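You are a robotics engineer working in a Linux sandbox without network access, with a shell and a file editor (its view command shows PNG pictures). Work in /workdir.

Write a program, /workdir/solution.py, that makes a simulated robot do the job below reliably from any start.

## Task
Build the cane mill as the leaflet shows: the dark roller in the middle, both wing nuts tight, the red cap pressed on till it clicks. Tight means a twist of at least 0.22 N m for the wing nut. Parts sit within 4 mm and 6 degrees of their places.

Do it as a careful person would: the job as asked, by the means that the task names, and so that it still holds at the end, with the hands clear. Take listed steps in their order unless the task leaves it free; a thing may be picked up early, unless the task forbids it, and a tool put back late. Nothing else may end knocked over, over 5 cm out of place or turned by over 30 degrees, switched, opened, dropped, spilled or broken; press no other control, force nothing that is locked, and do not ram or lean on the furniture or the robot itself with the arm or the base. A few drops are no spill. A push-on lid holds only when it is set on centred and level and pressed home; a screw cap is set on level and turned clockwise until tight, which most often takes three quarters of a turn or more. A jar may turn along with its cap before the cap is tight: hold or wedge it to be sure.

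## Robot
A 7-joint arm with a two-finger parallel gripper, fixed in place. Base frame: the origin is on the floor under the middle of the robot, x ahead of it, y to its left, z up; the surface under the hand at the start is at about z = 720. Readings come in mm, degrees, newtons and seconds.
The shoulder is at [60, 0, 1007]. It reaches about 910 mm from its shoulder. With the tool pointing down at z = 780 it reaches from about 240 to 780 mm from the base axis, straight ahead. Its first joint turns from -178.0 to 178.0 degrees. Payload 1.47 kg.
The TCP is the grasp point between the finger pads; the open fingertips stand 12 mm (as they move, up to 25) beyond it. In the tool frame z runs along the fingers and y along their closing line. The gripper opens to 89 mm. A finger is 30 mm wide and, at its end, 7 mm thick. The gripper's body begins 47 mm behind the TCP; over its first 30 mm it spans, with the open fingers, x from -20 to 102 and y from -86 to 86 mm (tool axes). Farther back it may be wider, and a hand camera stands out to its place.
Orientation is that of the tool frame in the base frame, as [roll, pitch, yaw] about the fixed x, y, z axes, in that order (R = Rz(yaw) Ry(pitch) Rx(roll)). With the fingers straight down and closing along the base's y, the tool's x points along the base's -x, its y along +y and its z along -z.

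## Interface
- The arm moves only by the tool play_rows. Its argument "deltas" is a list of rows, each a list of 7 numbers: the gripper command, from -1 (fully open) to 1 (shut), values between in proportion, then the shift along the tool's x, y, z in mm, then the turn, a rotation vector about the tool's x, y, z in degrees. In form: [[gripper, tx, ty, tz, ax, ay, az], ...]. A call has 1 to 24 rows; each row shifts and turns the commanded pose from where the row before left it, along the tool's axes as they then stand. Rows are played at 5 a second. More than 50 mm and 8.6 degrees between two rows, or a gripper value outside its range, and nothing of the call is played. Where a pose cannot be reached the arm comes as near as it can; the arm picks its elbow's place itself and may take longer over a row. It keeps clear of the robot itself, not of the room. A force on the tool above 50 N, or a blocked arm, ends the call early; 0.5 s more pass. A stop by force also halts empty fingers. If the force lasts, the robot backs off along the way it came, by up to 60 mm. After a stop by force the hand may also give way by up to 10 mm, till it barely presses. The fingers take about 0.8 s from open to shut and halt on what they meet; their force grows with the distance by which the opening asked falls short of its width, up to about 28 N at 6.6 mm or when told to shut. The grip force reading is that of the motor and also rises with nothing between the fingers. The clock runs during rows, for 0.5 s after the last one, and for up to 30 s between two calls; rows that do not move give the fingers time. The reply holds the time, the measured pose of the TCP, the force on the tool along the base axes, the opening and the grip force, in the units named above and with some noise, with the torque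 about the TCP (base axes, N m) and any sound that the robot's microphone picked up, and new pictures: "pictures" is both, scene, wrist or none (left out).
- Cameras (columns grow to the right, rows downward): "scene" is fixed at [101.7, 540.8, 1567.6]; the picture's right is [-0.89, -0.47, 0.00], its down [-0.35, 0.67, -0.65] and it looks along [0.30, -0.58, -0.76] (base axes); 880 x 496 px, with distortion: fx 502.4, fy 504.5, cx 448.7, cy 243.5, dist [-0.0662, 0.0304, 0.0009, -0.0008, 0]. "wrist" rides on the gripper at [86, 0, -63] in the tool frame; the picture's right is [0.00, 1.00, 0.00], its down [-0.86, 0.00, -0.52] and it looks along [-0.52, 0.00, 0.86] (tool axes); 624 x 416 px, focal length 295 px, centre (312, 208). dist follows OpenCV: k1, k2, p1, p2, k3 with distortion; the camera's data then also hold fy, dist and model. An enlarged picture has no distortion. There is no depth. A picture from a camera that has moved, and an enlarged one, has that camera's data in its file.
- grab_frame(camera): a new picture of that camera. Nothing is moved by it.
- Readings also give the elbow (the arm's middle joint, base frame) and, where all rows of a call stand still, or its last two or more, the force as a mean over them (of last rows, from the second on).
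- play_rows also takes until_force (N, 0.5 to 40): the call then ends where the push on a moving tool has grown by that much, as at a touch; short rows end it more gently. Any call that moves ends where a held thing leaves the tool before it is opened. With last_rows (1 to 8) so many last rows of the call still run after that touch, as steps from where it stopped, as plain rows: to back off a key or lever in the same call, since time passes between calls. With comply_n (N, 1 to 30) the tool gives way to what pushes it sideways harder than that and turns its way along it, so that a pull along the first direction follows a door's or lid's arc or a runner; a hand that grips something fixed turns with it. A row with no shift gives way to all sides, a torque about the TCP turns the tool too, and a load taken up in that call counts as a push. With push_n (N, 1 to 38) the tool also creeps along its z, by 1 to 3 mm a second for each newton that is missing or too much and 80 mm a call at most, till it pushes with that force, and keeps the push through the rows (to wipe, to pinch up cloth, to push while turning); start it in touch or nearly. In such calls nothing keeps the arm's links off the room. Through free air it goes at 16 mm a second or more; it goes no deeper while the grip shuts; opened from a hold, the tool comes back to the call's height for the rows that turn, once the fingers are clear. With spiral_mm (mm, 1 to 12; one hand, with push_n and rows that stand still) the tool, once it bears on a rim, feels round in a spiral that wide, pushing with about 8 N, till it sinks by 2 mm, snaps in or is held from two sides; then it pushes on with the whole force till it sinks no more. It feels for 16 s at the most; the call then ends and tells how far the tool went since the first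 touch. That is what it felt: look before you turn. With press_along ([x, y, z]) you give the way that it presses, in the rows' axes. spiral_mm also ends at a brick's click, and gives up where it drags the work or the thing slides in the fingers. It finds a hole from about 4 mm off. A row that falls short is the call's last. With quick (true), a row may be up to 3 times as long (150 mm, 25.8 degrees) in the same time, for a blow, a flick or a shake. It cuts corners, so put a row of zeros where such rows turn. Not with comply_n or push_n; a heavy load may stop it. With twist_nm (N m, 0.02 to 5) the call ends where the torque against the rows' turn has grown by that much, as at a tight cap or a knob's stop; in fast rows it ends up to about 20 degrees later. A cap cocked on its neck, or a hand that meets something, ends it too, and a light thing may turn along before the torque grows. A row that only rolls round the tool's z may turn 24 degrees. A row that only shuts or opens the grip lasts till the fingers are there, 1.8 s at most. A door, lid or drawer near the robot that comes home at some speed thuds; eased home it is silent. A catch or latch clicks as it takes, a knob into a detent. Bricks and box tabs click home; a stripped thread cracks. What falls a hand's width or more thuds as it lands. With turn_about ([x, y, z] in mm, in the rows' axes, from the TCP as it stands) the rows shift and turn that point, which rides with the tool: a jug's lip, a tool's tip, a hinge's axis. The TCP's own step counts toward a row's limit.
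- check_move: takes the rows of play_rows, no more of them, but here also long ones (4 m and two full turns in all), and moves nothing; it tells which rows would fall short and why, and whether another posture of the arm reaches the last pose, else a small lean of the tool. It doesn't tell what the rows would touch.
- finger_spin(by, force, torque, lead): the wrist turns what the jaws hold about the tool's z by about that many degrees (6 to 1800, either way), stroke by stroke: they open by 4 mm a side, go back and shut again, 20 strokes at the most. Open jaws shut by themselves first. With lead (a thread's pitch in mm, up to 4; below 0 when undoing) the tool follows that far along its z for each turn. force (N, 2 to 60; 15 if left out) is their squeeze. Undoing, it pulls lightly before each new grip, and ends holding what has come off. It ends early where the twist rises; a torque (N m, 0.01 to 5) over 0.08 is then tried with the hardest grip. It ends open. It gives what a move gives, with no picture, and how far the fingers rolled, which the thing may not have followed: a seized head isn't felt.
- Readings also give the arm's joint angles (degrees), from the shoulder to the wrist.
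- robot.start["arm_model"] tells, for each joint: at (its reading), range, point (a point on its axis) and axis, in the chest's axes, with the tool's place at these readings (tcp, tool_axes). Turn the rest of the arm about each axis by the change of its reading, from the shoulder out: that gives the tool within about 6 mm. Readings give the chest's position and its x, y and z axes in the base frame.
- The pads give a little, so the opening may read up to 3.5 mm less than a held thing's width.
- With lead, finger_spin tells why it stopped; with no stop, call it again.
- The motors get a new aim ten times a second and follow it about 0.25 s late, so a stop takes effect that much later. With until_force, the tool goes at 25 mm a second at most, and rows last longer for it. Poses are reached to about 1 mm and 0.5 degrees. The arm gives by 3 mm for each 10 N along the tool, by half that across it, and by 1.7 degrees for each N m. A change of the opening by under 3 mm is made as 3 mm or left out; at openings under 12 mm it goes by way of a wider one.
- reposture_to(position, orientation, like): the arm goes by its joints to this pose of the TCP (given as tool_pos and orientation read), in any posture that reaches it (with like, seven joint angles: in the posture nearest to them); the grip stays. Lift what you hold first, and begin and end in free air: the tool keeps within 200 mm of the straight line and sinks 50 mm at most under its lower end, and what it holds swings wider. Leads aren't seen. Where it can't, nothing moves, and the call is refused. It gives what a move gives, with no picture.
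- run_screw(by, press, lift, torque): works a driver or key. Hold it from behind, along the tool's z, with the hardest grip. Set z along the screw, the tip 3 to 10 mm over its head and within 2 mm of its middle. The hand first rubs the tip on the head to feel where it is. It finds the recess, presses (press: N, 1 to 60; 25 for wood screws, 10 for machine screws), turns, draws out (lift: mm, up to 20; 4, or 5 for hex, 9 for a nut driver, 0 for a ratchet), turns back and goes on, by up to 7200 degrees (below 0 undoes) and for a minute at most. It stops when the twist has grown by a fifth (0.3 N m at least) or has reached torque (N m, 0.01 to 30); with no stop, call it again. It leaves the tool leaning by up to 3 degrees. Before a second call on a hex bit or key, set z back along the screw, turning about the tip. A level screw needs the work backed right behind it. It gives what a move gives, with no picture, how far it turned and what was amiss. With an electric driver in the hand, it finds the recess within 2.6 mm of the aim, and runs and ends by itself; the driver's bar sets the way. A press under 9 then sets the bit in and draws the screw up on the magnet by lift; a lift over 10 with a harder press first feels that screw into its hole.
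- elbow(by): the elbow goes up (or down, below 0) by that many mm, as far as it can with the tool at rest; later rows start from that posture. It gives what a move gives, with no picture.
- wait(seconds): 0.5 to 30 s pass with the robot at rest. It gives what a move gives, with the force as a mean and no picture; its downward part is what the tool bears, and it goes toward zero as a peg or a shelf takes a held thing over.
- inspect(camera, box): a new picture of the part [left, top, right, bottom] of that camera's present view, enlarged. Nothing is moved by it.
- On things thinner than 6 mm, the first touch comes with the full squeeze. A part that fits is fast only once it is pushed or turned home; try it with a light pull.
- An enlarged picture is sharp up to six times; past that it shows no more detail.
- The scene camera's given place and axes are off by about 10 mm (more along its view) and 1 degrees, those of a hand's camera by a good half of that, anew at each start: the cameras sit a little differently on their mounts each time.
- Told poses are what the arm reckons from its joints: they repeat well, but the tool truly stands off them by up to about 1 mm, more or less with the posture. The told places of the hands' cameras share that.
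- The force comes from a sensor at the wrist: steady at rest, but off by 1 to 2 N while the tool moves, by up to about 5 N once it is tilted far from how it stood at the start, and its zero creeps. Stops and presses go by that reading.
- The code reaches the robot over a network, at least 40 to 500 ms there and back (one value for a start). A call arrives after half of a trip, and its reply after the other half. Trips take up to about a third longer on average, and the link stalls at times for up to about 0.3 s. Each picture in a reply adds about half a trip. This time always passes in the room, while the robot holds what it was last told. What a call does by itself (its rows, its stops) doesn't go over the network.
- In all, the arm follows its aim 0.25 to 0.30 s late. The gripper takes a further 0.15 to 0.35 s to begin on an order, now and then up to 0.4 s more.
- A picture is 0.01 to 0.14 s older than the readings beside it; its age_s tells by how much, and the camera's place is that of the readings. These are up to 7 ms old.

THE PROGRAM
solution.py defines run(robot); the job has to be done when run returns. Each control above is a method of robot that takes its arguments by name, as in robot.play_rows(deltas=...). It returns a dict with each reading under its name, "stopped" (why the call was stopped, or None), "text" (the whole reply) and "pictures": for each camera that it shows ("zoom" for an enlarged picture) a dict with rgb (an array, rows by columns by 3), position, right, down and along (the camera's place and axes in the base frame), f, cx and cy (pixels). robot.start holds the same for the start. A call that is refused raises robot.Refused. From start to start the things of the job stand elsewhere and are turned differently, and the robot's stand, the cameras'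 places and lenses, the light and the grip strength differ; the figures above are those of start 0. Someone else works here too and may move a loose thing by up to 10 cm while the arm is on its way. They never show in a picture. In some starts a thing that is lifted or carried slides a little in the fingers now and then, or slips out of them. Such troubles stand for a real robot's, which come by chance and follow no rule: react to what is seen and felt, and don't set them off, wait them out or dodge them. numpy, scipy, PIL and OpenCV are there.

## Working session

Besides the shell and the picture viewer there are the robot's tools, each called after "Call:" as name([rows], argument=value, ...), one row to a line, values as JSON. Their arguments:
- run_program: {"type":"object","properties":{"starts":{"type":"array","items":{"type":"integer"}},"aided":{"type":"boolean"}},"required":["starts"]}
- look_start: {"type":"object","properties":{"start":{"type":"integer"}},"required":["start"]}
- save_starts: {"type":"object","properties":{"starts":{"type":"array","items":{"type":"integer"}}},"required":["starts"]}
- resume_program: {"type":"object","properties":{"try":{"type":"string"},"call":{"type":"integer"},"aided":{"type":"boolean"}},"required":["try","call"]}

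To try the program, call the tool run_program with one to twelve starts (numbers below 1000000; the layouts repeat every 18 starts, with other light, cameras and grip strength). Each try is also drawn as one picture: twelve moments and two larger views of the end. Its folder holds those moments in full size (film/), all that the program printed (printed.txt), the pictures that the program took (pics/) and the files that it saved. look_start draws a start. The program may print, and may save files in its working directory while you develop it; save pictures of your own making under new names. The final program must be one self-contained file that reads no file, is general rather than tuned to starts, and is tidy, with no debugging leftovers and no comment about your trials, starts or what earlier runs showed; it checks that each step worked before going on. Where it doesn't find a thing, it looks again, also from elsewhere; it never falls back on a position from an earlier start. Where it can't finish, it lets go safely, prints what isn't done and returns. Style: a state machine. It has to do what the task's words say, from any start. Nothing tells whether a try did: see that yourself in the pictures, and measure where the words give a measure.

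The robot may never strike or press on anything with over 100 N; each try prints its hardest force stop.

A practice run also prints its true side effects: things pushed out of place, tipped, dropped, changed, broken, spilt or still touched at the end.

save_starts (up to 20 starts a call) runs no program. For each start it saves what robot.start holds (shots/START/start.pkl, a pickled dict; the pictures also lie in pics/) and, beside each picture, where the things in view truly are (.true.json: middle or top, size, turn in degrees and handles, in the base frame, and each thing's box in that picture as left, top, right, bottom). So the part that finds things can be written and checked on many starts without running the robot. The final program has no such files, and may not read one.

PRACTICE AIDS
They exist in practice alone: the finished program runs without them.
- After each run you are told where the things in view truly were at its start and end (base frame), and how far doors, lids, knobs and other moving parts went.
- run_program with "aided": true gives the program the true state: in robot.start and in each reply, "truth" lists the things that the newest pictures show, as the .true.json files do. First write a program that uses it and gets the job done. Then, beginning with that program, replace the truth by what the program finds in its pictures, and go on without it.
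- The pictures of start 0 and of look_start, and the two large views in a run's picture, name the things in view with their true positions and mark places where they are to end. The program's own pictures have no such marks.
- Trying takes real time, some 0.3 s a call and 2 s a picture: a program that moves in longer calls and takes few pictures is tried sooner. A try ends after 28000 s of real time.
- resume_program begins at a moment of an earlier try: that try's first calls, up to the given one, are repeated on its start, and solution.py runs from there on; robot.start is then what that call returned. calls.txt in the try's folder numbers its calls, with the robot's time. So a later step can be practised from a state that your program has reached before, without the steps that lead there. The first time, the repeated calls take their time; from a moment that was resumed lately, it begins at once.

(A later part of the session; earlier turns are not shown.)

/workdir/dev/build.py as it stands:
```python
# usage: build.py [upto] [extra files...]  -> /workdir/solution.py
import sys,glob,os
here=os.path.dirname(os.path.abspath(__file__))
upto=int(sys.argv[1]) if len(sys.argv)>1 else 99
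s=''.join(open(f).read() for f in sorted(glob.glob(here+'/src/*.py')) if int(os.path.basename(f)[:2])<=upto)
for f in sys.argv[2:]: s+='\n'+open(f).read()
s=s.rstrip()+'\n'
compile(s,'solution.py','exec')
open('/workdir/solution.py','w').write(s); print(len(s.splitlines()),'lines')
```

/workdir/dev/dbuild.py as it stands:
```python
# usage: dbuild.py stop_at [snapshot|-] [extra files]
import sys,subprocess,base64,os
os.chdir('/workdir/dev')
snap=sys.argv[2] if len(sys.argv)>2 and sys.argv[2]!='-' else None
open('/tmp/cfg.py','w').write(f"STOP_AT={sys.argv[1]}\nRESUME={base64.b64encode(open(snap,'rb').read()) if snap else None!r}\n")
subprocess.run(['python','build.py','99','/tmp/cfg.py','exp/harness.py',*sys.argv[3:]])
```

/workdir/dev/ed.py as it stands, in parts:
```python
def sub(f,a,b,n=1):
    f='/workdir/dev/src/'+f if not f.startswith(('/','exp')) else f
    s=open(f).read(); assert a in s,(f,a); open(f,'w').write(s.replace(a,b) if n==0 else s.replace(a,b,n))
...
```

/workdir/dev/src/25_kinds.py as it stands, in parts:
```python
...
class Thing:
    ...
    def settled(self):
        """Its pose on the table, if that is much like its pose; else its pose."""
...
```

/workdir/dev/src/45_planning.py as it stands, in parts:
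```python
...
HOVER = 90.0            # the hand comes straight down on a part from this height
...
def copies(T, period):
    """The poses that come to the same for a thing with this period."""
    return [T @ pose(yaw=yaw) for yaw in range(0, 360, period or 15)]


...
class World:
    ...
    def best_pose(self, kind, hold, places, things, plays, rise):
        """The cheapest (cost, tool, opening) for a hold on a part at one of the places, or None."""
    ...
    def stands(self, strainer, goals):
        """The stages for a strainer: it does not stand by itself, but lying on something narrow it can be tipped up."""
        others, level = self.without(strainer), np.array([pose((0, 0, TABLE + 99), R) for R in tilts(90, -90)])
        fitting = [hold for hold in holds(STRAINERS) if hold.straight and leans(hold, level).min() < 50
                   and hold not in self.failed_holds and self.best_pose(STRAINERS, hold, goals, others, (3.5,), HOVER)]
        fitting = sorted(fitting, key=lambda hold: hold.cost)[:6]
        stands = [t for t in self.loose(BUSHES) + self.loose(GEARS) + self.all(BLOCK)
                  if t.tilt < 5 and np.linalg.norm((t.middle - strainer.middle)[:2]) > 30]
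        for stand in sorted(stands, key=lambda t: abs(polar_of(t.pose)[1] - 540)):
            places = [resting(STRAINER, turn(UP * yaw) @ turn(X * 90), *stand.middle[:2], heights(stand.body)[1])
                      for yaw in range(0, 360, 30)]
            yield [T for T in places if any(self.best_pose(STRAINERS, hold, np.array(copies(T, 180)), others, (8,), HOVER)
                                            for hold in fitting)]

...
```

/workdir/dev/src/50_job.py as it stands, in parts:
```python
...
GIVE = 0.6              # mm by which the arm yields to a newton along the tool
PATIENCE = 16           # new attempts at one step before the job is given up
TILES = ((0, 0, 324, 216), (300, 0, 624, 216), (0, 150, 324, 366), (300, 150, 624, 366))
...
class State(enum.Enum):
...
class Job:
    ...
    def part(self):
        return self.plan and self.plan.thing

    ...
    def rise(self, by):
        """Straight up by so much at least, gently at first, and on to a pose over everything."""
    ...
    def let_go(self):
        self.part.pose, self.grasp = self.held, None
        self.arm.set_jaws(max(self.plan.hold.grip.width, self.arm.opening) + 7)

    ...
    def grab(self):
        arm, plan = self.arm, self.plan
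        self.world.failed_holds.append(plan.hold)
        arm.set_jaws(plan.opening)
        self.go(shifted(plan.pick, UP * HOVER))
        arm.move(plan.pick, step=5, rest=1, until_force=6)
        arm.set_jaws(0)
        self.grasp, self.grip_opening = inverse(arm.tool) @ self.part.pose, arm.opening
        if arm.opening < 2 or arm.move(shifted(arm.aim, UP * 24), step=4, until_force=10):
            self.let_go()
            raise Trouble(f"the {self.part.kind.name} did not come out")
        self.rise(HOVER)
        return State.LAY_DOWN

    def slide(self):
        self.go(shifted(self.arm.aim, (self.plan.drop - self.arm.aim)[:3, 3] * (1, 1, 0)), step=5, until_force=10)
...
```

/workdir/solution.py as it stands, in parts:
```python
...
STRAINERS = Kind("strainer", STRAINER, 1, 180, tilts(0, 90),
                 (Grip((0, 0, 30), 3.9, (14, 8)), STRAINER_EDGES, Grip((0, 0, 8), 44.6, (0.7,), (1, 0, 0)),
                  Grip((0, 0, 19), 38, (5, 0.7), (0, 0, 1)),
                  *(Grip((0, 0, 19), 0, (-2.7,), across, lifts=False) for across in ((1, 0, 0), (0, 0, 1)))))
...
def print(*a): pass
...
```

Call:
resume_program(try="044_start90", call=102)

```text
start 90: the program ran to its end; ended at 369 s after 87 calls; force stops 0; side effects: none; picture: runs/045_start90/film.png
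truly, at the start (base frame, mm): pale roller middle [516.0, 271.0, 786.0], turned 123.0 degrees; brass bush middle [480.0, 371.0, 731.0], turned 58.0 degrees; brass bush middle [491.0, 115.0, 731.0], turned 29.0 degrees; brass bush middle [407.0, 152.0, 731.0], turned 77.0 degrees; black pillar middle [373.0, -313.0, 757.0], turned 19.0 degrees; brass bush middle [347.0, 184.0, 731.0], turned -88.0 degrees; brass bush middle [466.0, 187.0, 731.0], turned 78.0 degrees; brass bush middle [411.0, 220.0, 731.0], turned -63.0 degrees; dark king roller middle [695.0, 15.0, 798.0], turned -158.0 degrees; red head beam middle [459.0, -288.0, 726.0], turned -99.0 degrees; yellow gear middle [683.0, -197.0, 731.0], turned 127.0 degrees; yellow gear middle [366.0, -419.0, 731.0], turned -114.0 degrees; black pillar middle [552.0, -520.0, 757.0], turned -103.0 degrees; yellow gear middle [467.0, -525.0, 731.0], turned 37.0 degrees; mill crank middle [344.0, -206.0, 751.0], turned 36.0 degrees; juice strainer middle [440.0, 26.0, 744.0], turned -116.0 degrees
truly, at the end (base frame, mm): pale roller middle [516.0, 271.0, 786.0], turned 123.0 degrees; brass bush middle [480.0, 371.0, 731.0], turned 57.0 degrees; brass bush middle [376.0, 352.0, 731.0], turned 22.0 degrees; brass bush middle [407.0, 152.0, 731.0], turned 77.0 degrees; black pillar middle [373.0, -313.0, 757.0], turned 19.0 degrees; brass bush middle [347.0, 184.0, 731.0], turned -88.0 degrees; brass bush middle [466.0, 187.0, 731.0], turned 78.0 degrees; brass bush middle [411.0, 220.0, 731.0], turned -63.0 degrees; dark king roller middle [695.0, 15.0, 798.0], turned -158.0 degrees; red head beam middle [459.0, -288.0, 726.0], turned -99.0 degrees; yellow gear middle [683.0, -197.0, 731.0], turned 127.0 degrees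; yellow gear middle [366.0, -419.0, 731.0], turned -114.0 degrees; black pillar middle [552.0, -520.0, 757.0], turned -103.0 degrees; yellow gear middle [467.0, -525.0, 731.0], turned 37.0 degrees; mill crank middle [344.0, -206.0, 751.0], turned 36.0 degrees; juice strainer middle [530.0, -80.0, 765.0], turned -91.0 degrees
built 1 calls 189 real 369s cpu 87s
```

```bash
cd /workdir/dev; cut -c1-190 ../runs/045_start90/log.txt | grep -v " fit x" | grep -v reposture
```

```text
102 [0s] CHOOSE strainer
  plan strainer [485.8 54. 722.]@90 build=False g4 hc2.0 c2.4 lean 0/0 spin -36/-32 to [485.8 84. 749.]
102 [14s] LOCATE strainer
  103 t186 rows 3r z0 -> at [374.6 349.3 969.2] e[-0.1 0.1 -0.3] F [-0.3 0.4 0.] Mz -0.01 w 88.80 
  106 review wing0.78 stra0.84 bush0.89 moved []
  108 t194 rows 7r z130 -> at [484.9 54. 839.3] e[-0.9 0. 0.3] F [0. 0.3 -0.4] Mz -0.01 w 88.80 
  109 fit strainer s 0.90 d(tool) [0.1 0.1 0.6] rot [-0.2 -0.1 0.8]
  109 fit strainer s 0.92 d(tool) [0.5 0.1 -0.] rot [0. -0. 0.1]
  110 t197 rows 6r z-130 -> at [485.7 54.5 969.2] e[-0.1 0.5 0.2] F [0. 0.1 -0.3] Mz -0.01 w 88.80 
110 [44s] CHOOSE strainer
  plan strainer [486.4 53.9 722.]@90 build=False g4 hc2.0 c1.6 lean 0/0 spin -35/-31 to [486.4 83.9 749.]
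110 [54s] LOCATE strainer
  113 review wing0.70 bush0.83 bush0.86 moved []
  115 t213 rows 7r z130 -> at [486. 54.3 839.1] e[-0.4 0.4 0.1] F [-0.4 -0. -0.7] Mz 0.00 w 88.80 
  116 fit strainer s 0.82 d(tool) [0.1 -0.7 -0.1] rot [-0. 0.4 0.]
  116 fit strainer s 0.91 d(tool) [-0.5 0. -0.] rot [0. 0. -0.1]
116 [76s] PICK strainer
  117 t216 rows 3r z0 -> at [486.1 54.3 839.2] e[-0.3 0.4 0.2] F [-0.5 -0.1 -0.1] Mz 0.00 w 15.50 
  118 t216 rows 1r z0 -> at [486.1 54.3 839.2] e[-0.4 0. 0.2] F [-0.5 -0.1 -0.1] Mz 0.00 w 15.50 
  119 t221 rows 13r z90 {uf: 8} -> at [486.4 54.6 748.9] e[-0.1 0.3 -0.1] F [-0.5 -0.1 -0.1] Mz 0.00 w 15.50 
  120 t222 rows 2r z4 -> at [487.1 54.6 748.5] e[0.6 0.3 3.5] F [-3.3 -0.5 8.6] Mz 0.00 w 15.50 
  121 t224 rows 3r z0 -> at [487.2 54.5 747.9] e[0.7 0.2 2.9] F [-2.1 0.7 7.4] Mz -0.02 w 0.00 
121 [92s] SLIDE strainer
  122 t226 rows 6r z0 {uf: 10} -> part [-105.4 148.3 1.7] yaw -47.9 tilt 90.1 e[1.3 -2.5 2.6] F [-0.3 -2.4 6.8] Mz 0.00 w 0.00 
  123 t228 rows 3r z0 -> at [487.3 81. 748.4] e[0.9 -2.9 3.4] F [-0.2 -0.1 1.6] Mz -0.01 w 7.60 
  124 t230 rows 9r z-224 -> at [486.3 83.8 969.5] e[-0.1 -0.1 0.5] F [-0.6 -0.2 -0.3] Mz -0.01 w 8.00 
124 [102s] CHOOSE strainer
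124 TROUBLE in choose: the strainer cannot be taken
124 [145s] RECOVER strainer
  125 t262 rows 3r z0 -> at [486.4 83.6 969.2] e[0. -0.3 0.2] F [-0.5 -0.1 -0.3] Mz -0.01 w 8.00 
125 [178s] SEARCH strainer
  126 t264 rows 3r z0 -> at [486.4 83.6 969.2] e[0. -0.3 0.2] F [-0.5 -0.1 -0.3] Mz 0.00 w 88.80 
  135 review bush0.77 stra0.80 bush0.84 moved []
  found [strainer [483.3 85.2 722.]@90 s0.81] missing [] leads []
135 [197s] CHOOSE strainer
  plan strainer [483.3 85.2 722.]@90 build=False g3 hc3.7 c7.3 lean 0/0 spin 59/131 to [478.1 369.8 768.4]
135 [200s] LOCATE strainer
  138 review stra0.82 bush0.85 bush0.85 moved []
  140 t284 rows 7r z134 -> at [482.7 85.2 835.5] e[-0.6 0. 0.1] F [0. 0.1 -0.6] Mz 0.01 w 88.80 
  141 fit strainer s 0.83 d(tool) [-0.3 -0.1 0.4] rot [0.2 -0.2 -0.5]
  141 fit strainer s 0.84 d(tool) [0.7 -0.1 0.] rot [0. -0. -0.1]
  142 t287 rows 6r z-134 -> at [483. 85.3 969.1] e[-0.3 0.1 0.1] F [-0.1 0.2 -0.4] Mz 0.00 w 88.80 
142 [221s] CHOOSE strainer
  plan strainer [483.4 85.2 722.]@90 build=False g2 hc2.0 c5.3 lean 0/0 spin 148/11 to [487.6 375.3 767.7]
142 [223s] LOCATE strainer
  145 review pale0.83 stra0.84 bush0.89 moved []
  147 t297 rows 7r z134 -> at [475.5 77.6 834.8] e[0.1 -0.1 0.1] F [0. 0.1 -0.6] Mz -0.01 w 88.80 
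  148 fit strainer s 0.67 d(tool) [0.5 0.3 0.4] rot [-0.2 -0.3 0.]
  148 fit strainer s 0.76 d(tool) [-0.4 0.8 -1.4] rot [-1. -2.4 -0.9]
  148 fit strainer s 0.71 d(tool) [-0. -0.7 1.9] rot [-2. -4.1 -1.5]
  148 fit strainer s 0.71 d(tool) [0.7 -3.4 7.1] rot [-2. -4.1 -1.5]
  148 fit strainer s 0.86 d(tool) [-0.6 0.1 -0.] rot [0. 0. -0.1]
148 [238s] PICK strainer
  149 t300 rows 3r z0 -> at [475.5 77.6 834.9] e[0.1 -0.1 0.2] F [-0.3 0. -0.2] Mz 0.00 w 60.80 
  150 t301 rows 1r z0 -> at [475.5 77.6 834.9] e[-0.4 -0. 0.2] F [-0.3 -0.1 -0.3] Mz 0.00 w 60.80 
  151 t305 rows 13r z90 {uf: 8} -> at [476. 77.4 744.7] e[0.1 -0.2 0.] F [-0.4 0.1 -0.3] Mz 0.01 w 60.80 
  152 t306 rows 2r z4 -> at [475.8 77.4 741.1] e[-0.1 -0.2 0.4] F [-0.5 0.2 -0.3] Mz 0.00 w 60.80 
  153 t308 rows 3r z0 -> at [476.3 78.1 743.4] e[0.4 0.5 2.7] F [-1.5 0.7 4.3] Mz -0.03 w 44.40 
153 [252s] SET_DOWN strainer
  way low 33 z [65 89 89 155 180 180 180 105]
  154 t313 rows 24r z-160 -> part [-66.5 373.5 159.5] yaw -101.8 tilt 90.0 e[0.6 0.4 0.5] F [-0.6 0. -0.7] Mz 0.01 w 44.40 
  155 t316 rows 11r z113 -> part [-84.6 459.7 46.3] yaw -60.0 tilt 90.0 e[-0.4 0. 0.] F [-0.5 0.2 -0.9] Mz 0.01 w 44.40 
  156 fit strainer s 0.95 d(tool) [-1.5 -0.5 -1.] rot [-0.1 1. 0.2]
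  157 t317 rows 1r z14 -> part [-84.8 460. 33.1] yaw -60.0 tilt 90.0 e[-0.1 0.6 0.2] F [-0.6 0.1 -0.6] Mz -0.01 w 44.40 
  158 t319 rows 9r z11 {uf: 3} -> part [-84.5 459.8 26.] yaw -60.0 tilt 90.0 F [-0.2 0. 0.3] Mz 0.01 w 44.40 @7: touch
  159 t321 rows 3r z0 -> at [488.3 375.9 766.3] e[0.1 0.3 -0.1] F [-0.2 -0.1 -0.4] Mz 0.00 w 51.70 
  160 t323 rows 9r z-203 -> at [487.8 375.8 969.] e[-0.3 0.2 -0.2] F [-0.7 0.1 -0.4] Mz 0.00 w 51.70 
160 [287s] CHOOSE strainer
  plan strainer [478.3 370.2 745.]@90 build=True g1 hc5.3 c11.2 lean 57/33 spin 12/-9 to [541.1 -80.2 794.8]
160 [289s] LOCATE strainer
  161 t328 rows 3r z0 -> at [487.8 375.8 969.] e[-0.3 0.2 -0.2] F [-0.6 0.1 -0.3] Mz 0.00 w 88.30 
  164 review stra0.76 pale0.86 bush0.87 moved []
  166 t334 rows 7r z67 -> at [452.3 355.4 847.] e[0. 0.2 -0.3] F [-1.7 0.2 -0.1] Mz -0.14 w 88.30 
  167 fit strainer s 0.68 d(tool) [-0.5 -0.5 -0.1] rot [-0. 0. 0.]
  167 fit strainer s 0.62 d(tool) [0.1 -0.6 -1.1] rot [-2.9 0.1 -1.4]
  167 fit strainer s 0.66 d(tool) [-0.7 0.9 3.9] rot [-2.1 4. -1.9]
  167 fit strainer s 0.58 d(tool) [-1.4 2.1 7.8] rot [-3.1 -2.4 -0.9]
  167 fit strainer s 0.72 d(tool) [0.1 0.8 0.1] rot [-0. -0. 0.]
167 [305s] PICK strainer
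  168 t337 rows 3r z0 -> at [452.3 355.4 847.2] e[0. 0.2 -0.1] F [-1.9 0.2 0.] Mz -0.13 w 60.80 
  169 t338 rows 1r z-1 -> at [451.3 355.2 847.7] e[-0.5 0.3 0.1] F [-1.5 0.4 -0.1] Mz -0.14 w 60.30 
  170 t342 rows 13r z48 {uf: 8} -> at [451.4 355.3 757.5] e[-0.4 0.4 -0.1] F [-1.9 0.3 0.1] Mz -0.16 w 60.30 
  171 t344 rows 3r z0 -> at [451.3 355.3 757.6] e[-0.5 0.4 0.] F [-1.9 0.2 0.2] Mz -0.15 w 44.80 
171 [320s] SEAT strainer
  way HIGH
  172 t347 rows 9r z-114 -> part [-84.6 459.8 239.9] yaw -59.9 tilt 90.7 e[-0.1 0.3 0.7] F [-1.8 0.3 -0.3] Mz -0.15 w 44.80 
  178 t354 rows 7r z130 -> part [-49.9 0.3 69.9] yaw -90.1 tilt 0.2 e[-0.3 0.4 0.2] F [-0.1 -0.1 -2.1] Mz -0.01 w 44.80 
  179 fit strainer s 0.87 d(tool) [-1. 0.1 1.] rot [-0.2 -1. -0.2]
  180 t356 rows 1r z13 -> part [-49.4 -0. 54.3] yaw -90.3 tilt 0.2 e[0.3 -0.1 0.6] F [-0.8 -0.5 -1.4] Mz -0.04 w 44.80 
  181 t357 rows 3r z4 -> part [-49.8 0.3 49.4] yaw -90.2 tilt 0.3 e[-0.1 0.2 0.1] F [-0.4 0. -1.5] Mz 0.00 w 44.80 
  182 t359 rows 9r z8 {uf: 3} -> part [-49.4 0.1 40.3] yaw -90.2 tilt 0.2 e[0.3 0. 0.6] F [0.1 0.3 -1.3] Mz 0.04 w 44.80 
  183 t361 rows 9r z16 {uf: 6} -> part [-49.1 0.4 27.3] yaw -89.8 tilt 0.4 F [1. -0.2 0.] Mz 0.21 w 44.80 @7: touch
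  184 t363 rows 3r z0 -> at [540.7 -80.3 797.2] e[0.3 -0. -0.4] F [-0.1 0.1 -0.8] Mz 0.00 w 51.70 
184 [362s] CHECK strainer
  185 t365 rows 8r z-153 -> at [539.9 -80. 973.2] e[-0.5 0.3 -0.2] F [-0.6 0.1 -1.] Mz 0.00 w 51.70 
  188 t369 rows 4r z0 -> at [531.1 -71.4 979.1] e[-0.1 -0.3 -0.1] F [-0.9 0.5 0.2] Mz -0.03 w 51.70 
  189 fit strainer s 0.88 d(tool) [1.1 -0.9 -3.5] rot [-0. 1.7 -0.1]
```

```bash
cd /workdir/dev; python - <<'E'
from ed import *
sub('50_job.py','''        self.let_go()
        self.rise(HOVER)
        return State.CHOOSE

    def set_down''','''        self.let_go()
        self.part.pose = self.part.settled()
        self.rise(HOVER)
        return State.CHOOSE

    def set_down''')
E
python mont.py 3 0.7 ../runs/045_start90/ov_0156_strainer.jpg ../runs/045_start90/ov_0179_strainer.jpg ../runs/045_start90/ov_0189_strainer.jpg $(ls ../runs/044_start100/ov_*strainer.jpg | tail -1) $(ls ../runs/044_start99/ov_*strainer.jpg | tail -1); grep -E "TROUBLE|plan " ../runs/044_start100/log.txt ../runs/044_start99/log.txt | cut -c17-190
```

```text
(1308, 582)
t100/log.txt:  plan strainer [297.6 -6.8 743.6]@0 build=True g0 hc0.0 c1.4 lean 0/0 spin 63/-87 to [430.4 19.6 786.3]
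t100/log.txt:73 TROUBLE in seat: deliberate
t100/log.txt:  plan strainer [432.4 13.7 764.7]@0 build=True g1 hc3.6 c3.6 lean 0/0 spin 2/3 to [430.4 19.6 794.2]
t100/log.txt:97 TROUBLE in pick: the strainer is not between the fingers
t100/log.txt:  plan strainer [438.4 24.5 764.7]@0 build=True g0 hc2.4 c4.5 lean 10/10 spin -91/-87 to [430.4 16.7 792.1]
t100/log.txt:  plan strainer [433.2 30.7 770.2]@177 build=False gROUGH46 hc0.7 c0.7 lean 0/0 spin -160/-160 to [433.1 30.6 791.5]
t100/log.txt:  plan dark roller [387.1 92.9 798.]@0 build=False g0 hc0.0 c0.0 lean 0/0 spin -9/-3 to [326.9 410.9 853.9]
t100/log.txt:  plan strainer [358.7 97.6 739.]@0 build=True g0 hc0.0 c0.4 lean 0/0 spin 77/-87 to [430.4 19.6 786.3]
t100/log.txt:  plan strainer [432.5 13.5 764.7]@0 build=True g0 hc2.4 c4.1 lean 10/10 spin -86/-86 to [430.4 22.5 792.1]
t100/log.txt:169 TROUBLE in pick: the strainer is not between the fingers
t100/log.txt:  plan gear [386.5 -47.9 731.]@0 build=False g0 hc0.0 c0.8 lean 0/0 spin 46/-3 to [374.5 -349.3 757.9]
t100/log.txt:  plan strainer [355.7 -21.9 742.2]@91 build=False gROUGH25 hc-0.8 c-0.8 lean 0/0 spin -109/-109 to [355.6 -22. 761.2]
t100/log.txt:  plan strainer [354.7 -21.9 742.3]@90 build=False gROUGH6 hc-1.2 c-1.2 lean 0/0 spin -139/-139 to [354.7 -21.8 761.1]
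t100/log.txt:  plan strainer [356.8 -23.2 743.9]@180 build=False gROUGH6 hc-0.7 c-0.7 lean 0/0 spin -139/-139 to [352.3 -19.2 762.7]
t100/log.txt:  plan strainer [354.9 -21.6 742.3]@90 build=False gROUGH5 hc-1.2 c-1.2 lean 0/0 spin -139/-139 to [355. -21.6 761.]
t100/log.txt:  plan strainer [355.3 -22. 742.3]@90 build=False gROUGH5 hc-0.9 c-0.9 lean 0/0 spin -139/-139 to [355.2 -22.2 761.]
t100/log.txt:  plan strainer [355.1 -21.6 742.3]@90 build=False gROUGH5 hc-1.1 c-1.1 lean 0/0 spin -139/-139 to [355.1 -21.7 761.]
t100/log.txt:  plan strainer [381.9 -493.9 740.5]@91 build=False g3 hc3.7 c10.7 lean 60/30 spin -51/37 to [548.3 -205.4 764.3]
t100/log.txt:  plan strainer [543.3 -195.4 744.]@90 build=True g1 hc6.2 c13.4 lean 57/33 spin -54/3 to [447.8 19.6 791.5]
t99/log.txt:  plan strainer [374. 132.8 743.6]@0 build=True g0 hc4.1 c6.1 lean 10/10 spin -75/-73 to [429.9 112.6 794.]
t99/log.txt:73 TROUBLE in seat: deliberate
t99/log.txt:  plan strainer [445.7 116. 760.2]@48 build=False gROUGH46 hc4.2 c4.2 lean 15/15 spin 17/17 to [451.8 119.4 779.8]
t99/log.txt:98 TROUBLE in grab: the strainer did not come out
t99/log.txt:  plan strainer [436.4 119.5 758.3]@55 build=False gROUGH52 hc5.0 c5.0 lean 15/15 spin -72/-72 to [431.8 119.5 782.3]
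t99/log.txt:  plan strainer [291.7 -379.1 722.]@90 build=False g2 hc2.0 c2.7 lean 0/0 spin 132/-2 to [338.2 437.8 767.7]
t99/log.txt:  plan strainer [332.7 428.6 745.]@90 build=True g1 hc5.2 c11.0 lean 45/45 spin -3/-162 to [424.7 120.5 796.5]
```

View /tmp/a.png

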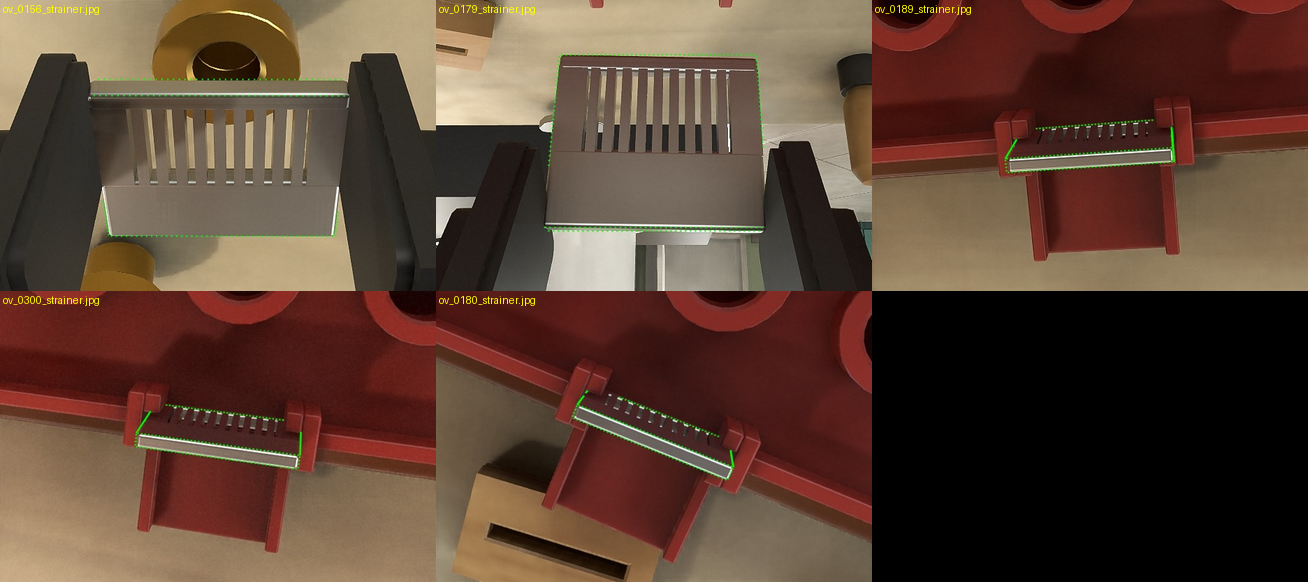

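```bash
cd /workdir/dev; python - <<'E'
from ed import *
sub('50_job.py','PATIENCE = 16 ','PATIENCE = 24 ')
sub('45_planning.py','''        """The stages for a strainer: it does not stand by itself, but lying on something narrow it can be tipped up."""''','''        """The stages for a strainer: it does not stand by itself, but from something narrow it can be tipped up."""''')
sub('45_planning.py','''            yield [T for T in places if any(self.best_pose(STRAINERS, hold, np.array(copies(T, 180)), others, (8,), HOVER)
                                            for hold in fitting)]''','''            yield [T for T in places if any(
                self.best_pose(STRAINERS, hold, np.array(copies(T, 180)), others, (8,), HOVER) for hold in fitting)]''')
E
python build.py; awk 'length>120{print FILENAME": "FNR": "length}' src/*.py; python -m pyflakes /workdir/solution.py 2>&1 | head; python - <<'E'
import re,ast,collections
s=open('/workdir/solution.py').read(); t=ast.parse(s)
names=collections.Counter(re.findall(r'[A-Za-z_]\w*',s))
defs=set()
for n in ast.walk(t):
    if isinstance(n,(ast.FunctionDef,ast.ClassDef)): defs.add(n.name)
    if isinstance(n,ast.Name) and isinstance(n.ctx,ast.Store): defs.add(n.id)
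    if isinstance(n,ast.Attribute) and isinstance(n.ctx,ast.Store): defs.add(n.attr)
    if isinstance(n,ast.alias): defs.add(n.asname or n.name)
print([d for d in defs if names[d]<2])
E
sed -n 1,60p src/10_geometry.py
```

```text
2327 lines
python3.13: No module named pyflakes
['check', 'set_down', 'lay_down', 'press', 'locate', 'tighten', 'choose', 'survey', 'recover']
"""Builds the cane mill, part by part in the leaflet's order.

Things are found in the pictures of the hand's camera: colours suggest places, and shapes laid on the
pictures' edges give the poses. For each step a hold is planned that leaves room for the hand both where
the part lies and where it goes; a part that lies the wrong way is first set down the right way up.
Parts go in by feel, and each is looked at again before the next step begins.

The state machine is the class Job at the end of the file.
"""

import enum
import functools
import itertools
from dataclasses import dataclass

import cv2
import numpy as np
from scipy import ndimage
from scipy.optimize import least_squares
from scipy.spatial import cKDTree
from scipy.spatial.transform import Rotation


class Trouble(Exception):
    """A step did not work out."""


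# --------------------------------------------------------------------------------------
# Poses (4 x 4 matrices, mm and degrees) and solid shapes
# --------------------------------------------------------------------------------------

X, Y, UP = np.eye(3)


def wrap(angle, period=360.0):
    return (angle + period / 2) % period - period / 2


def unit(v):
    v = np.asarray(v, float)
    return v / np.maximum(np.linalg.norm(v, axis=-1, keepdims=True), 1e-9)


def heading(v):
    return float(np.degrees(np.arctan2(v[1], v[0])))


def angle_between(a, b):
    return float(np.degrees(np.arccos(np.clip(unit(a) @ unit(b), -1, 1))))


def turn(rotvec):
    return Rotation.from_rotvec(np.asarray(rotvec, float), degrees=True).as_matrix()


def turn_of(R):
    return Rotation.from_matrix(R).as_rotvec(degrees=True)


def pose(p=(0, 0, 0), R=None, yaw=0.0):
```

```bash
cd /workdir/dev; cat src/40_arm.py
```

```text
# --------------------------------------------------------------------------------------
# The arm
# --------------------------------------------------------------------------------------

SHOULDER = np.array([60.0, 0.0, 1007.0])
FULL_OPENING = 88.8
TOOL_DOWN = np.diag([-1.0, 1.0, -1.0])
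OUT_OF_REACH = "out of reach"


def polar_pose(azimuth, radius, z, lean_out, lean_left, spin):
    """A tool pose about the shoulder. With no spin the camera is on the outer side."""
    around = turn(UP * azimuth)
    R = around @ turn((lean_left, -lean_out, 0)) @ turn(UP * (180 - spin)) @ TOOL_DOWN
    return pose(around @ (radius, 0, z) + SHOULDER * (1, 1, 0), R)


def polar_of(T):
    out = T[:3, 3] - SHOULDER
    R = turn(UP * -heading(out)) @ T[:3, :3]
    lean = unit(np.cross(-UP, R[:, 2])) * angle_between(-UP, R[:, 2])
    spin = wrap(-heading(turn(-lean) @ R[:, 0]))
    return np.array([heading(out), np.hypot(*out[:2]), T[2, 3], -lean[1], lean[0], spin])


def between(a, b, step=40.0, turn_step=8.0):
    """Poses on the straight way from a (left out) to b."""
    shift, rotvec = b[:3, 3] - a[:3, 3], turn_of(b[:3, :3] @ a[:3, :3].T)
    count = int(np.ceil(max(np.linalg.norm(shift) / step, np.linalg.norm(rotvec) / turn_step, 1)))
    return [pose(a[:3, 3] + t * shift, turn(t * rotvec) @ a[:3, :3])
            for t in np.arange(1, count + 1) / count]


def round_about(a, b, step=30.0, turn_step=7.0):
    """Poses from a (left out) round the shoulder to b, never across the wrist's end stop."""
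    ends = polar_of(a), polar_of(b)
    fine = [polar_pose(*p) for p in np.linspace(*ends, 9)]
    need = max(max(np.linalg.norm(q[:3, 3] - p[:3, 3]) / step,
                   np.linalg.norm(turn_of(p[:3, :3].T @ q[:3, :3])) / turn_step)
               for p, q in zip(fine, fine[1:]))
    return [polar_pose(*p) for p in np.linspace(*ends, int(8 * need) + 2)[1:]]


class Kinematics:
    """Joint angles for tool poses, with the elbow kept up."""

    def __init__(self, start):
        model, chest = start["arm_model"], start["chest position"]
        self.at, self.axes = np.array(model["at"]), unit(model["axis"])
        self.points = np.add(model["point"], chest)
        self.tool = pose(np.add(model["tcp"], chest), np.array(model["tool_axes"]).T)
        self.low, self.high = (np.array(model["range"]) + (2, -2)).T
        self.low[[1, 3]] = -53, 25      # not leaning far back, nor stretched

    def forward(self, q):
        """Tool poses, and the joints' points and axes, for rows of joint angles."""
        T, points, axes = np.tile(np.eye(4), (len(q), 1, 1)), [], []
        for point, axis, angles in zip(self.points, self.axes, (q - self.at).T):
            points.append(T[:, :3, :3] @ point + T[:, :3, 3])
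            axes.append(T[:, :3, :3] @ axis)
            joint = np.tile(np.eye(4), (len(q), 1, 1))
            joint[:, :3, :3] = turn(angles[:, None] * axis)
            joint[:, :3, 3] = point - joint[:, :3, :3] @ point
            T = T @ joint
        return T @ self.tool, np.stack(points, 1), np.stack(axes, 1)

    def solve(self, poses, near=None, margin=1.0):
        """Joint angles, the joints' points, and whether each pose is reached, off the joints' ends."""
        poses = np.asarray(poses)
        if near is None:
            near = [(p[0], 20, 0, 100, 0, 60 - p[3], p[5]) for p in map(polar_of, poses)]
        q = np.broadcast_to(near, (len(poses), 7))
        ease = np.array([1, 1, 0.15, 1, 1, 1, 1])
        for _ in range(25):
            q = np.clip(q, self.low + 8 * margin, self.high - 8 * margin * (np.arange(7) != 3))
            T, points, axes = self.forward(q)
            error = np.c_[(poses[:, :3, 3] - T[:, :3, 3]) / 300,
                          np.radians(turn_of(poses[:, :3, :3] @ T[:, :3, :3].transpose(0, 2, 1)))]
            if np.abs(error).max() < 1e-3:
                break
            J = np.concatenate([np.cross(axes, T[:, None, :3, 3] - points) / 300, axes], axis=2)
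            J = J * ease[:, None]
            gain = np.linalg.solve(J.transpose(0, 2, 1) @ J + 1e-3 * np.eye(6), error[..., None])
            step = np.degrees(J @ gain)[..., 0] * ease
            q = q + step / np.maximum(1, np.abs(step).max(1, keepdims=True) / 20)
        return q, points, np.abs(error).max(1) < 4e-3


class Arm:
    """The robot's controls, in terms of tool poses."""

    def __init__(self, robot):
        self.robot, self.reply = robot, robot.start
        self.kinematics = Kinematics(robot.start)
        self.hand_eye = NOMINAL_HAND_EYE
        self.aim, self.jaws = self.tool, FULL_OPENING       # the pose and the opening asked
        self.clicked = False

    @property
    def tool(self):
        R = Rotation.from_euler("xyz", self.reply["orientation"], degrees=True).as_matrix()
        return pose(self.reply["tool_pos"], R)

    @property
    def opening(self):
        return self.reply["width"]

    @property
    def force(self):
        return np.array(self.reply["contact_force"])

    @property
    def twist(self):
        """The torque against a clockwise turn about the upright."""
        return self.reply["wrist_torque"][2]

    @property
    def joints(self):
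        return np.array(self.reply["joint angles"])

    def call(self, control, **arguments):
        try:
            self.reply = getattr(self.robot, control)(**arguments)
        except self.robot.Refused as refusal:
            raise Trouble(f"{control} was refused: {refusal}") from None
        heard = self.reply["text"].partition("heard:")[2].partition("\n")[0]
        self.clicked |= "click" in heard or "snap" in heard
        return self.reply["stopped"] or (OUT_OF_REACH if OUT_OF_REACH in self.reply["text"] else None)

    def step_to(self, goal):
        """The row that takes the aim to a pose. The robot counts in tenths of a mm; so does the aim."""
        step = inverse(self.aim) @ goal
        shift, rotvec = np.round(step[:3, 3], 1), np.round(turn_of(step[:3, :3]), 2)
        self.aim = self.aim @ pose(shift, turn(rotvec))
        return [*shift.tolist(), *rotvec.tolist()]

    def follow(self, poses, rest=0, **options):
        """Move through poses and rest for some rows; returns why it was stopped, if it was."""
        goals, grip = [*poses, *[None] * rest], 1 - 2 * self.jaws / FULL_OPENING
        for first in range(0, len(goals), 24):
            path, rows = [self.aim], []
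            for goal in goals[first:first + 24]:
                rows.append([grip, *([0.0] * 6 if goal is None else self.step_to(goal))])
                path.append(self.aim)
            self.aim = path[0]
            stopped = self.call("play_rows", deltas=rows, **options)
            self.aim = path[-1]
            if stopped and "row's line" in stopped:
                fine = [T for a, b in zip(path, path[1:]) for T in between(a, b, 0.5, 0.5)]
                self.aim = min(fine, key=lambda T: sum(self.miss(T)))
            elif stopped or "push_n" in options:
                self.aim = self.tool
            elif np.linalg.norm(self.force) < 2 and self.miss(self.aim)[0] > 3:
                self.aim = self.tool        # the robot had given way by itself
            if stopped:
                return stopped
        return None

    def move(self, goal, step=40.0, rest=0, **options):
        return self.follow(between(self.aim, goal, step), rest, **options)

    def miss(self, goal):
        """How far (mm, degrees) the tool is from a pose."""
        return (float(np.linalg.norm(goal[:3, 3] - self.tool[:3, 3])),
                float(np.linalg.norm(turn_of(goal[:3, :3].T @ self.tool[:3, :3]))))

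    def set_jaws(self, opening):
        self.jaws = float(np.clip(opening, 0.0, FULL_OPENING))
        self.follow([], rest=3)

    def reposture(self, goal, joints=None, splits=2):
        """Go by the joints to a pose high above the table, with the elbow up."""
        joints = self.kinematics.solve([goal])[0][0] if joints is None else joints
        angles = Rotation.from_matrix(goal[:3, :3]).as_euler("xyz", degrees=True)
        try:
            stopped = self.call("reposture_to", position=goal[:3, 3].tolist(), orientation=angles.tolist(),
                                like=joints.tolist())
        except Trouble:
            if not splits:
                return self.follow(round_about(self.aim, goal), rest=1)
            halfway = (self.joints + joints) / 2        # the tool would sink too far there: lift it
            via = self.kinematics.forward(halfway[None])[0][0]
            via[2, 3] = max(via[2, 3], min(self.aim[2, 3], goal[2, 3]))
            return (self.reposture(via, self.kinematics.solve([via], halfway)[0][0], splits - 1)
                    or self.reposture(goal, joints, splits - 1))
        self.aim = self.tool if stopped else goal
        return stopped

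    def look(self, window=None):
        """A view from the hand's camera, enlarged to a window of its picture if one is given."""
        if window is None:
            picture = self.robot.grab_frame(camera="wrist")["pictures"]["wrist"]
        else:
            box_ = [int(round(v)) for v in window]
            picture = self.robot.inspect(camera="wrist", box=box_)["pictures"]["zoom"]
        return View(picture, self.hand_eye, self.opening)

    def look_at(self, points, margin=12.0):
        """A view enlarged to some points, with a margin (mm) round them."""
        lens = self.robot.start["pictures"]["wrist"]
        size = np.array(lens["rgb"].shape[1::-1])
        seen = apply(inverse(self.tool @ self.hand_eye), points)
        scale = lens["f"] / np.maximum(seen[:, 2:], 30.0)
        uv = (lens["cx"], lens["cy"]) + seen[:, :2] * scale
        low, high = (uv - margin * scale).min(0).clip(0, size), (uv + margin * scale).max(0).clip(0, size)
        span = size * np.clip(((high - low) / size).max(), 1 / 5, 1)
        corner = np.clip((low + high - span) / 2, 0, size - span)
        return self.look([*corner, *(corner + span)])
```

```bash
cd /workdir/dev; python dbuild.py 99; cp -r src /tmp/src_v10
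```

```text
2471 lines
```

Call:
run_program(starts=[110,111,112,113,114,116])

```text
start 110: the program ran to its end; ended at 977 s after 515 calls; force stops 0; side effects: trio roller r on the floor; picture: runs/046_start110/film.png
truly, at the start (base frame, mm): pale roller middle [750.0, 497.0, 744.0], turned 105.0 degrees; brass bush middle [450.0, 251.0, 731.0], turned -69.0 degrees; brass bush middle [480.0, 474.0, 731.0], turned -3.0 degrees; brass bush middle [697.0, 201.0, 731.0], turned -156.0 degrees; black pillar middle [397.0, -303.0, 757.0], turned -82.0 degrees; brass bush middle [598.0, 584.0, 731.0], turned 35.0 degrees; brass bush middle [523.0, 528.0, 731.0], turned -83.0 degrees; brass bush middle [424.0, 502.0, 731.0], turned 107.0 degrees; dark king roller middle [433.0, 320.0, 798.0], turned -105.0 degrees; red head beam middle [679.0, -24.0, 726.0], turned -84.0 degrees; yellow gear middle [621.0, -242.0, 731.0], turned -80.0 degrees; yellow gear middle [461.0, -263.0, 731.0], turned 3.0 degrees; black pillar middle [463.0, -166.0, 757.0], turned -87.0 degrees; yellow gear middle [420.0, -398.0, 731.0], turned -144.0 degrees; mill crank middle [328.0, -172.0, 751.0], turned 80.0 degrees; juice strainer middle [438.0, -81.0, 744.0], turned -70.0 degrees
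truly, at the end (base frame, mm): pale roller middle [-665.0, 198.0, 24.0], turned -163.0 degrees; brass bush middle [450.0, 251.0, 731.0], turned -69.0 degrees; brass bush middle [697.0, 201.0, 731.0], turned -156.0 degrees; black pillar middle [397.0, -303.0, 757.0], turned -82.0 degrees; brass bush middle [598.0, 584.0, 731.0], turned 35.0 degrees; brass bush middle [581.0, 20.0, 761.0], turned 92.0 degrees; dark king roller middle [580.0, 70.0, 830.0], turned -180.0 degrees; red head beam middle [681.0, -53.0, 726.0], turned -84.0 degrees; yellow gear middle [621.0, -242.0, 731.0], turned -80.0 degrees; yellow gear middle [461.0, -263.0, 731.0], turned 3.0 degrees; black pillar middle [463.0, -166.0, 757.0], turned -87.0 degrees; yellow gear middle [420.0, -398.0, 731.0], turned -144.0 degrees; mill crank middle [328.0, -172.0, 751.0], turned 80.0 degrees; juice strainer middle [530.0, 70.0, 765.0], turned 90.0 degrees; pale roller middle [580.0, 122.0, 818.0], turned 105.0 degrees; wing nut middle [339.0, 22.0, 729.0], turned -104.0 degrees
built 6 calls 515 real 1933s cpu 276s

start 111: the program ran to its end; ended at 1880 s after 992 calls; force stops 0; side effects: none; picture: runs/046_start111/film.png
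truly, at the start (base frame, mm): pale roller middle [293.0, 340.0, 786.0], turned 21.0 degrees; brass bush middle [459.0, 323.0, 731.0], turned 87.0 degrees; brass bush middle [651.0, -9.0, 731.0], turned 167.0 degrees; brass bush middle [473.0, 400.0, 731.0], turned 71.0 degrees; black pillar middle [657.0, -461.0, 757.0], turned -123.0 degrees; brass bush middle [658.0, 249.0, 731.0], turned -31.0 degrees; brass bush middle [386.0, 46.0, 731.0], turned -56.0 degrees; brass bush middle [343.0, 144.0, 731.0], turned 67.0 degrees; dark king roller middle [442.0, 138.0, 798.0], turned 144.0 degrees; red head beam middle [387.0, -360.0, 726.0], turned -81.0 degrees; yellow gear middle [545.0, -301.0, 731.0], turned 146.0 degrees; yellow gear middle [654.0, -262.0, 731.0], turned 5.0 degrees; black pillar middle [290.0, -268.0, 757.0], turned -165.0 degrees; yellow gear middle [361.0, -192.0, 731.0], turned 88.0 degrees; mill crank middle [283.0, -135.0, 751.0], turned 105.0 degrees; juice strainer middle [362.0, -97.0, 744.0], turned -77.0 degrees
truly, at the end (base frame, mm): pale roller middle [531.0, -131.0, 818.0], turned -75.0 degrees; black pillar middle [531.0, -186.0, 801.0], turned 52.0 degrees; brass bush middle [531.0, -29.0, 849.0], turned 0.0 degrees; dark king roller middle [531.0, -81.0, 830.0], turned 91.0 degrees; red head beam middle [531.0, -80.0, 845.0], turned -90.0 degrees; yellow gear middle [531.0, -81.0, 871.0], turned -179.0 degrees; yellow gear middle [531.0, -131.0, 871.0], turned 15.0 degrees; black pillar middle [531.0, 25.0, 801.0], turned -49.0 degrees; yellow gear middle [531.0, -30.0, 871.0], turned 11.0 degrees; mill crank middle [486.0, -81.0, 912.0], turned -179.0 degrees; juice strainer middle [481.0, -80.0, 765.0], turned -90.0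 degrees; pale roller middle [531.0, -29.0, 818.0], turned 99.0 degrees; wing nut middle [530.0, 26.0, 864.0], turned -18.0 degrees; wing nut middle [530.0, -186.0, 864.0], turned -38.0 degrees; red shaft cap middle [530.0, -81.0, 906.0], turned 175.0 degrees; strainer holder middle [363.0, -96.0, 728.0], turned -78.0 degrees
built 20 calls 992 real 4199s cpu 289s

start 112: the program ran to its end; ended at 2518 s after 1331 calls; force stops 0; side effects: none; picture: runs/046_start112/film.png
truly, at the start (base frame, mm): pale roller middle [349.0, 404.0, 786.0], turned -136.0 degrees; brass bush middle [302.0, 498.0, 731.0], turned 90.0 degrees; brass bush middle [393.0, 491.0, 731.0], turned -141.0 degrees; brass bush middle [598.0, 82.0, 731.0], turned -4.0 degrees; black pillar middle [470.0, -149.0, 757.0], turned 116.0 degrees; brass bush middle [322.0, 310.0, 731.0], turned 140.0 degrees; brass bush middle [553.0, 362.0, 731.0], turned 153.0 degrees; brass bush middle [228.0, 345.0, 731.0], turned -5.0 degrees; dark king roller middle [436.0, 347.0, 805.0], turned -14.0 degrees; red head beam middle [357.0, -220.0, 726.0], turned -88.0 degrees; yellow gear middle [343.0, 173.0, 731.0], turned 47.0 degrees; yellow gear middle [605.0, -18.0, 731.0], turned 78.0 degrees; black pillar middle [509.0, -247.0, 757.0], turned -91.0 degrees; yellow gear middle [541.0, -333.0, 731.0], turned 129.0 degrees; mill crank middle [259.0, -269.0, 751.0], turned -152.0 degrees; juice strainer middle [346.0, 1.0, 744.0], turned -105.0 degrees
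truly, at the end (base frame, mm): pale roller middle [482.0, 19.0, 818.0], turned 95.0 degrees; brass bush middle [482.0, 19.0, 849.0], turned -2.0 degrees; black pillar middle [481.0, 176.0, 801.0], turned -167.0 degrees; dark king roller middle [480.0, 69.0, 830.0], turned -97.0 degrees; red head beam middle [481.0, 70.0, 845.0], turned 90.0 degrees; yellow gear middle [480.0, 120.0, 871.0], turned 88.0 degrees; yellow gear middle [482.0, 19.0, 871.0], turned -89.0 degrees; black pillar middle [481.0, -36.0, 801.0], turned -119.0 degrees; yellow gear middle [479.0, 69.0, 871.0], turned 168.0 degrees; mill crank middle [435.0, 75.0, 912.0], turned 173.0 degrees; juice strainer middle [431.0, 69.0, 765.0], turned -90.0 degrees; pale roller middle [480.0, 120.0, 818.0], turned 3.0 degrees; wing nut middle [480.0, 176.0, 864.0], turned 65.0 degrees; wing nut middle [480.0, -36.0, 864.0], turned 130.0 degrees; red shaft cap middle [479.0, 69.0, 907.0], turned -3.0 degrees; strainer holder middle [347.0, 1.0, 728.0], turned -105.0 degrees
built 20 calls 1331 real 5772s cpu 271s

start 113: the program ran to its end; ended at 1768 s after 845 calls; force stops 0; side effects: none; picture: runs/046_start113/film.png
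truly, at the start (base frame, mm): pale roller middle [657.0, 435.0, 786.0], turned 15.0 degrees; brass bush middle [686.0, 278.0, 731.0], turned 100.0 degrees; brass bush middle [315.0, 106.0, 731.0], turned -146.0 degrees; brass bush middle [334.0, -47.0, 731.0], turned -148.0 degrees; black pillar middle [302.0, -384.0, 757.0], turned 137.0 degrees; brass bush middle [406.0, 309.0, 731.0], turned 52.0 degrees; brass bush middle [319.0, 241.0, 731.0], turned 127.0 degrees; brass bush middle [341.0, 340.0, 731.0], turned -163.0 degrees; dark king roller middle [654.0, -45.0, 798.0], turned 148.0 degrees; red head beam middle [513.0, -420.0, 726.0], turned -178.0 degrees; yellow gear middle [415.0, -287.0, 731.0], turned 105.0 degrees; yellow gear middle [568.0, -323.0, 731.0], turned 92.0 degrees; black pillar middle [677.0, -243.0, 757.0], turned 118.0 degrees; yellow gear middle [507.0, -230.0, 731.0], turned 4.0 degrees; mill crank middle [315.0, -287.0, 751.0], turned 90.0 degrees; juice strainer middle [410.0, -90.0, 744.0], turned -106.0 degrees
truly, at the end (base frame, mm): pale roller middle [530.0, -81.0, 818.0], turned -75.0 degrees; black pillar middle [530.0, 76.0, 801.0], turned -98.0 degrees; brass bush middle [530.0, -81.0, 849.0], turned 93.0 degrees; dark king roller middle [529.0, -30.0, 830.0], turned 180.0 degrees; red head beam middle [530.0, -30.0, 845.0], turned 90.0 degrees; yellow gear middle [529.0, -30.0, 871.0], turned 180.0 degrees; yellow gear middle [530.0, 20.0, 871.0], turned 16.0 degrees; black pillar middle [530.0, -136.0, 801.0], turned 76.0 degrees; yellow gear middle [530.0, -81.0, 871.0], turned -75.0 degrees; mill crank middle [483.0, -30.0, 911.0], turned 180.0 degrees; juice strainer middle [480.0, -30.0, 765.0], turned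 90.0 degrees; pale roller middle [530.0, 21.0, 818.0], turned -164.0 degrees; wing nut middle [530.0, -136.0, 864.0], turned -39.0 degrees; wing nut middle [530.0, 76.0, 864.0], turned -12.0 degrees; red shaft cap middle [528.0, -30.0, 907.0], turned -114.0 degrees; strainer holder middle [410.0, -89.0, 728.0], turned -106.0 degrees
built 20 calls 845 real 3972s cpu 158s

start 114: the program ran to its end; ended at 1545 s after 786 calls; force stops 0; side effects: none; picture: runs/046_start114/film.png
truly, at the start (base frame, mm): pale roller middle [595.0, 472.0, 786.0], turned -160.0 degrees; brass bush middle [237.0, 368.0, 731.0], turned 21.0 degrees; brass bush middle [596.0, 218.0, 731.0], turned -5.0 degrees; brass bush middle [275.0, 271.0, 731.0], turned 105.0 degrees; black pillar middle [607.0, -364.0, 757.0], turned 109.0 degrees; brass bush middle [348.0, 70.0, 731.0], turned 157.0 degrees; brass bush middle [592.0, 355.0, 731.0], turned -90.0 degrees; brass bush middle [263.0, 15.0, 731.0], turned -44.0 degrees; dark king roller middle [413.0, 164.0, 798.0], turned -123.0 degrees; red head beam middle [461.0, -425.0, 726.0], turned 77.0 degrees; yellow gear middle [557.0, -260.0, 731.0], turned -87.0 degrees; yellow gear middle [344.0, -211.0, 731.0], turned -66.0 degrees; black pillar middle [388.0, -81.0, 757.0], turned -159.0 degrees; yellow gear middle [295.0, -472.0, 731.0], turned 102.0 degrees; mill crank middle [313.0, -363.0, 751.0], turned -134.0 degrees; juice strainer middle [316.0, -89.0, 744.0], turned -71.0 degrees
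truly, at the end (base frame, mm): pale roller middle [480.0, -81.0, 818.0], turned 105.0 degrees; black pillar middle [480.0, 76.0, 801.0], turned -166.0 degrees; brass bush middle [481.0, -81.0, 849.0], turned -88.0 degrees; dark king roller middle [481.0, -30.0, 830.0], turned -180.0 degrees; red head beam middle [480.0, -30.0, 845.0], turned 90.0 degrees; yellow gear middle [480.0, -81.0, 871.0], turned -165.0 degrees; yellow gear middle [480.0, 21.0, 871.0], turned -75.0 degrees; black pillar middle [481.0, -136.0, 801.0], turned -164.0 degrees; yellow gear middle [481.0, -29.0, 871.0], turned -179.0 degrees; mill crank middle [436.0, -30.0, 912.0], turned 180.0 degrees; juice strainer middle [431.0, -31.0, 765.0], turned -90.0 degrees; pale roller middle [481.0, 21.0, 818.0], turned -75.0 degrees; wing nut middle [480.0, 76.0, 864.0], turned 171.0 degrees; wing nut middle [480.0, -136.0, 864.0], turned -52.0 degrees; red shaft cap middle [481.0, -30.0, 906.0], turned -105.0 degrees; leaflet middle [741.0, -57.0, 853.0], turned -89.0 degrees
built 20 calls 786 real 3473s cpu 138s

start 116: the program ran to its end; ended at 1825 s after 862 calls; force stops 0; side effects: none; picture: runs/046_start116/film.png
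truly, at the start (base frame, mm): pale roller middle [358.0, 536.0, 786.0], turned 158.0 degrees; brass bush middle [601.0, 556.0, 731.0], turned 172.0 degrees; brass bush middle [333.0, 226.0, 731.0], turned -110.0 degrees; brass bush middle [235.0, 338.0, 731.0], turned -17.0 degrees; black pillar middle [266.0, -429.0, 757.0], turned -24.0 degrees; brass bush middle [573.0, 143.0, 731.0], turned -14.0 degrees; brass bush middle [393.0, 441.0, 731.0], turned -110.0 degrees; brass bush middle [697.0, 352.0, 731.0], turned 34.0 degrees; dark king roller middle [354.0, 299.0, 798.0], turned 51.0 degrees; red head beam middle [412.0, -197.0, 726.0], turned -61.0 degrees; yellow gear middle [572.0, -429.0, 731.0], turned 89.0 degrees; yellow gear middle [544.0, -147.0, 731.0], turned -170.0 degrees; black pillar middle [276.0, -300.0, 757.0], turned 118.0 degrees; yellow gear middle [623.0, -263.0, 731.0], turned -168.0 degrees; mill crank middle [384.0, 14.0, 751.0], turned 109.0 degrees; juice strainer middle [316.0, 95.0, 744.0], turned -86.0 degrees
truly, at the end (base frame, mm): pale roller middle [480.0, 120.0, 818.0], turned -165.0 degrees; brass bush middle [480.0, 18.0, 849.0], turned -177.0 degrees; black pillar middle [480.0, -37.0, 801.0], turned -39.0 degrees; dark king roller middle [480.0, 69.0, 830.0], turned 0.0 degrees; red head beam middle [480.0, 70.0, 845.0], turned 90.0 degrees; yellow gear middle [479.0, 69.0, 871.0], turned -180.0 degrees; yellow gear middle [480.0, 121.0, 871.0], turned -74.0 degrees; black pillar middle [480.0, 176.0, 801.0], turned -119.0 degrees; yellow gear middle [480.0, 17.0, 871.0], turned 105.0 degrees; mill crank middle [434.0, 69.0, 911.0], turned 180.0 degrees; juice strainer middle [430.0, 70.0, 765.0], turned -90.0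 degrees; pale roller middle [480.0, 18.0, 818.0], turned -165.0 degrees; wing nut middle [480.0, -36.0, 864.0], turned -22.0 degrees; wing nut middle [480.0, 176.0, 864.0], turned 2.0 degrees; red shaft cap middle [479.0, 69.0, 907.0], turned -147.0 degrees; strainer holder middle [316.0, 95.0, 728.0], turned -86.0 degrees
built 20 calls 862 real 3981s cpu 196s
```

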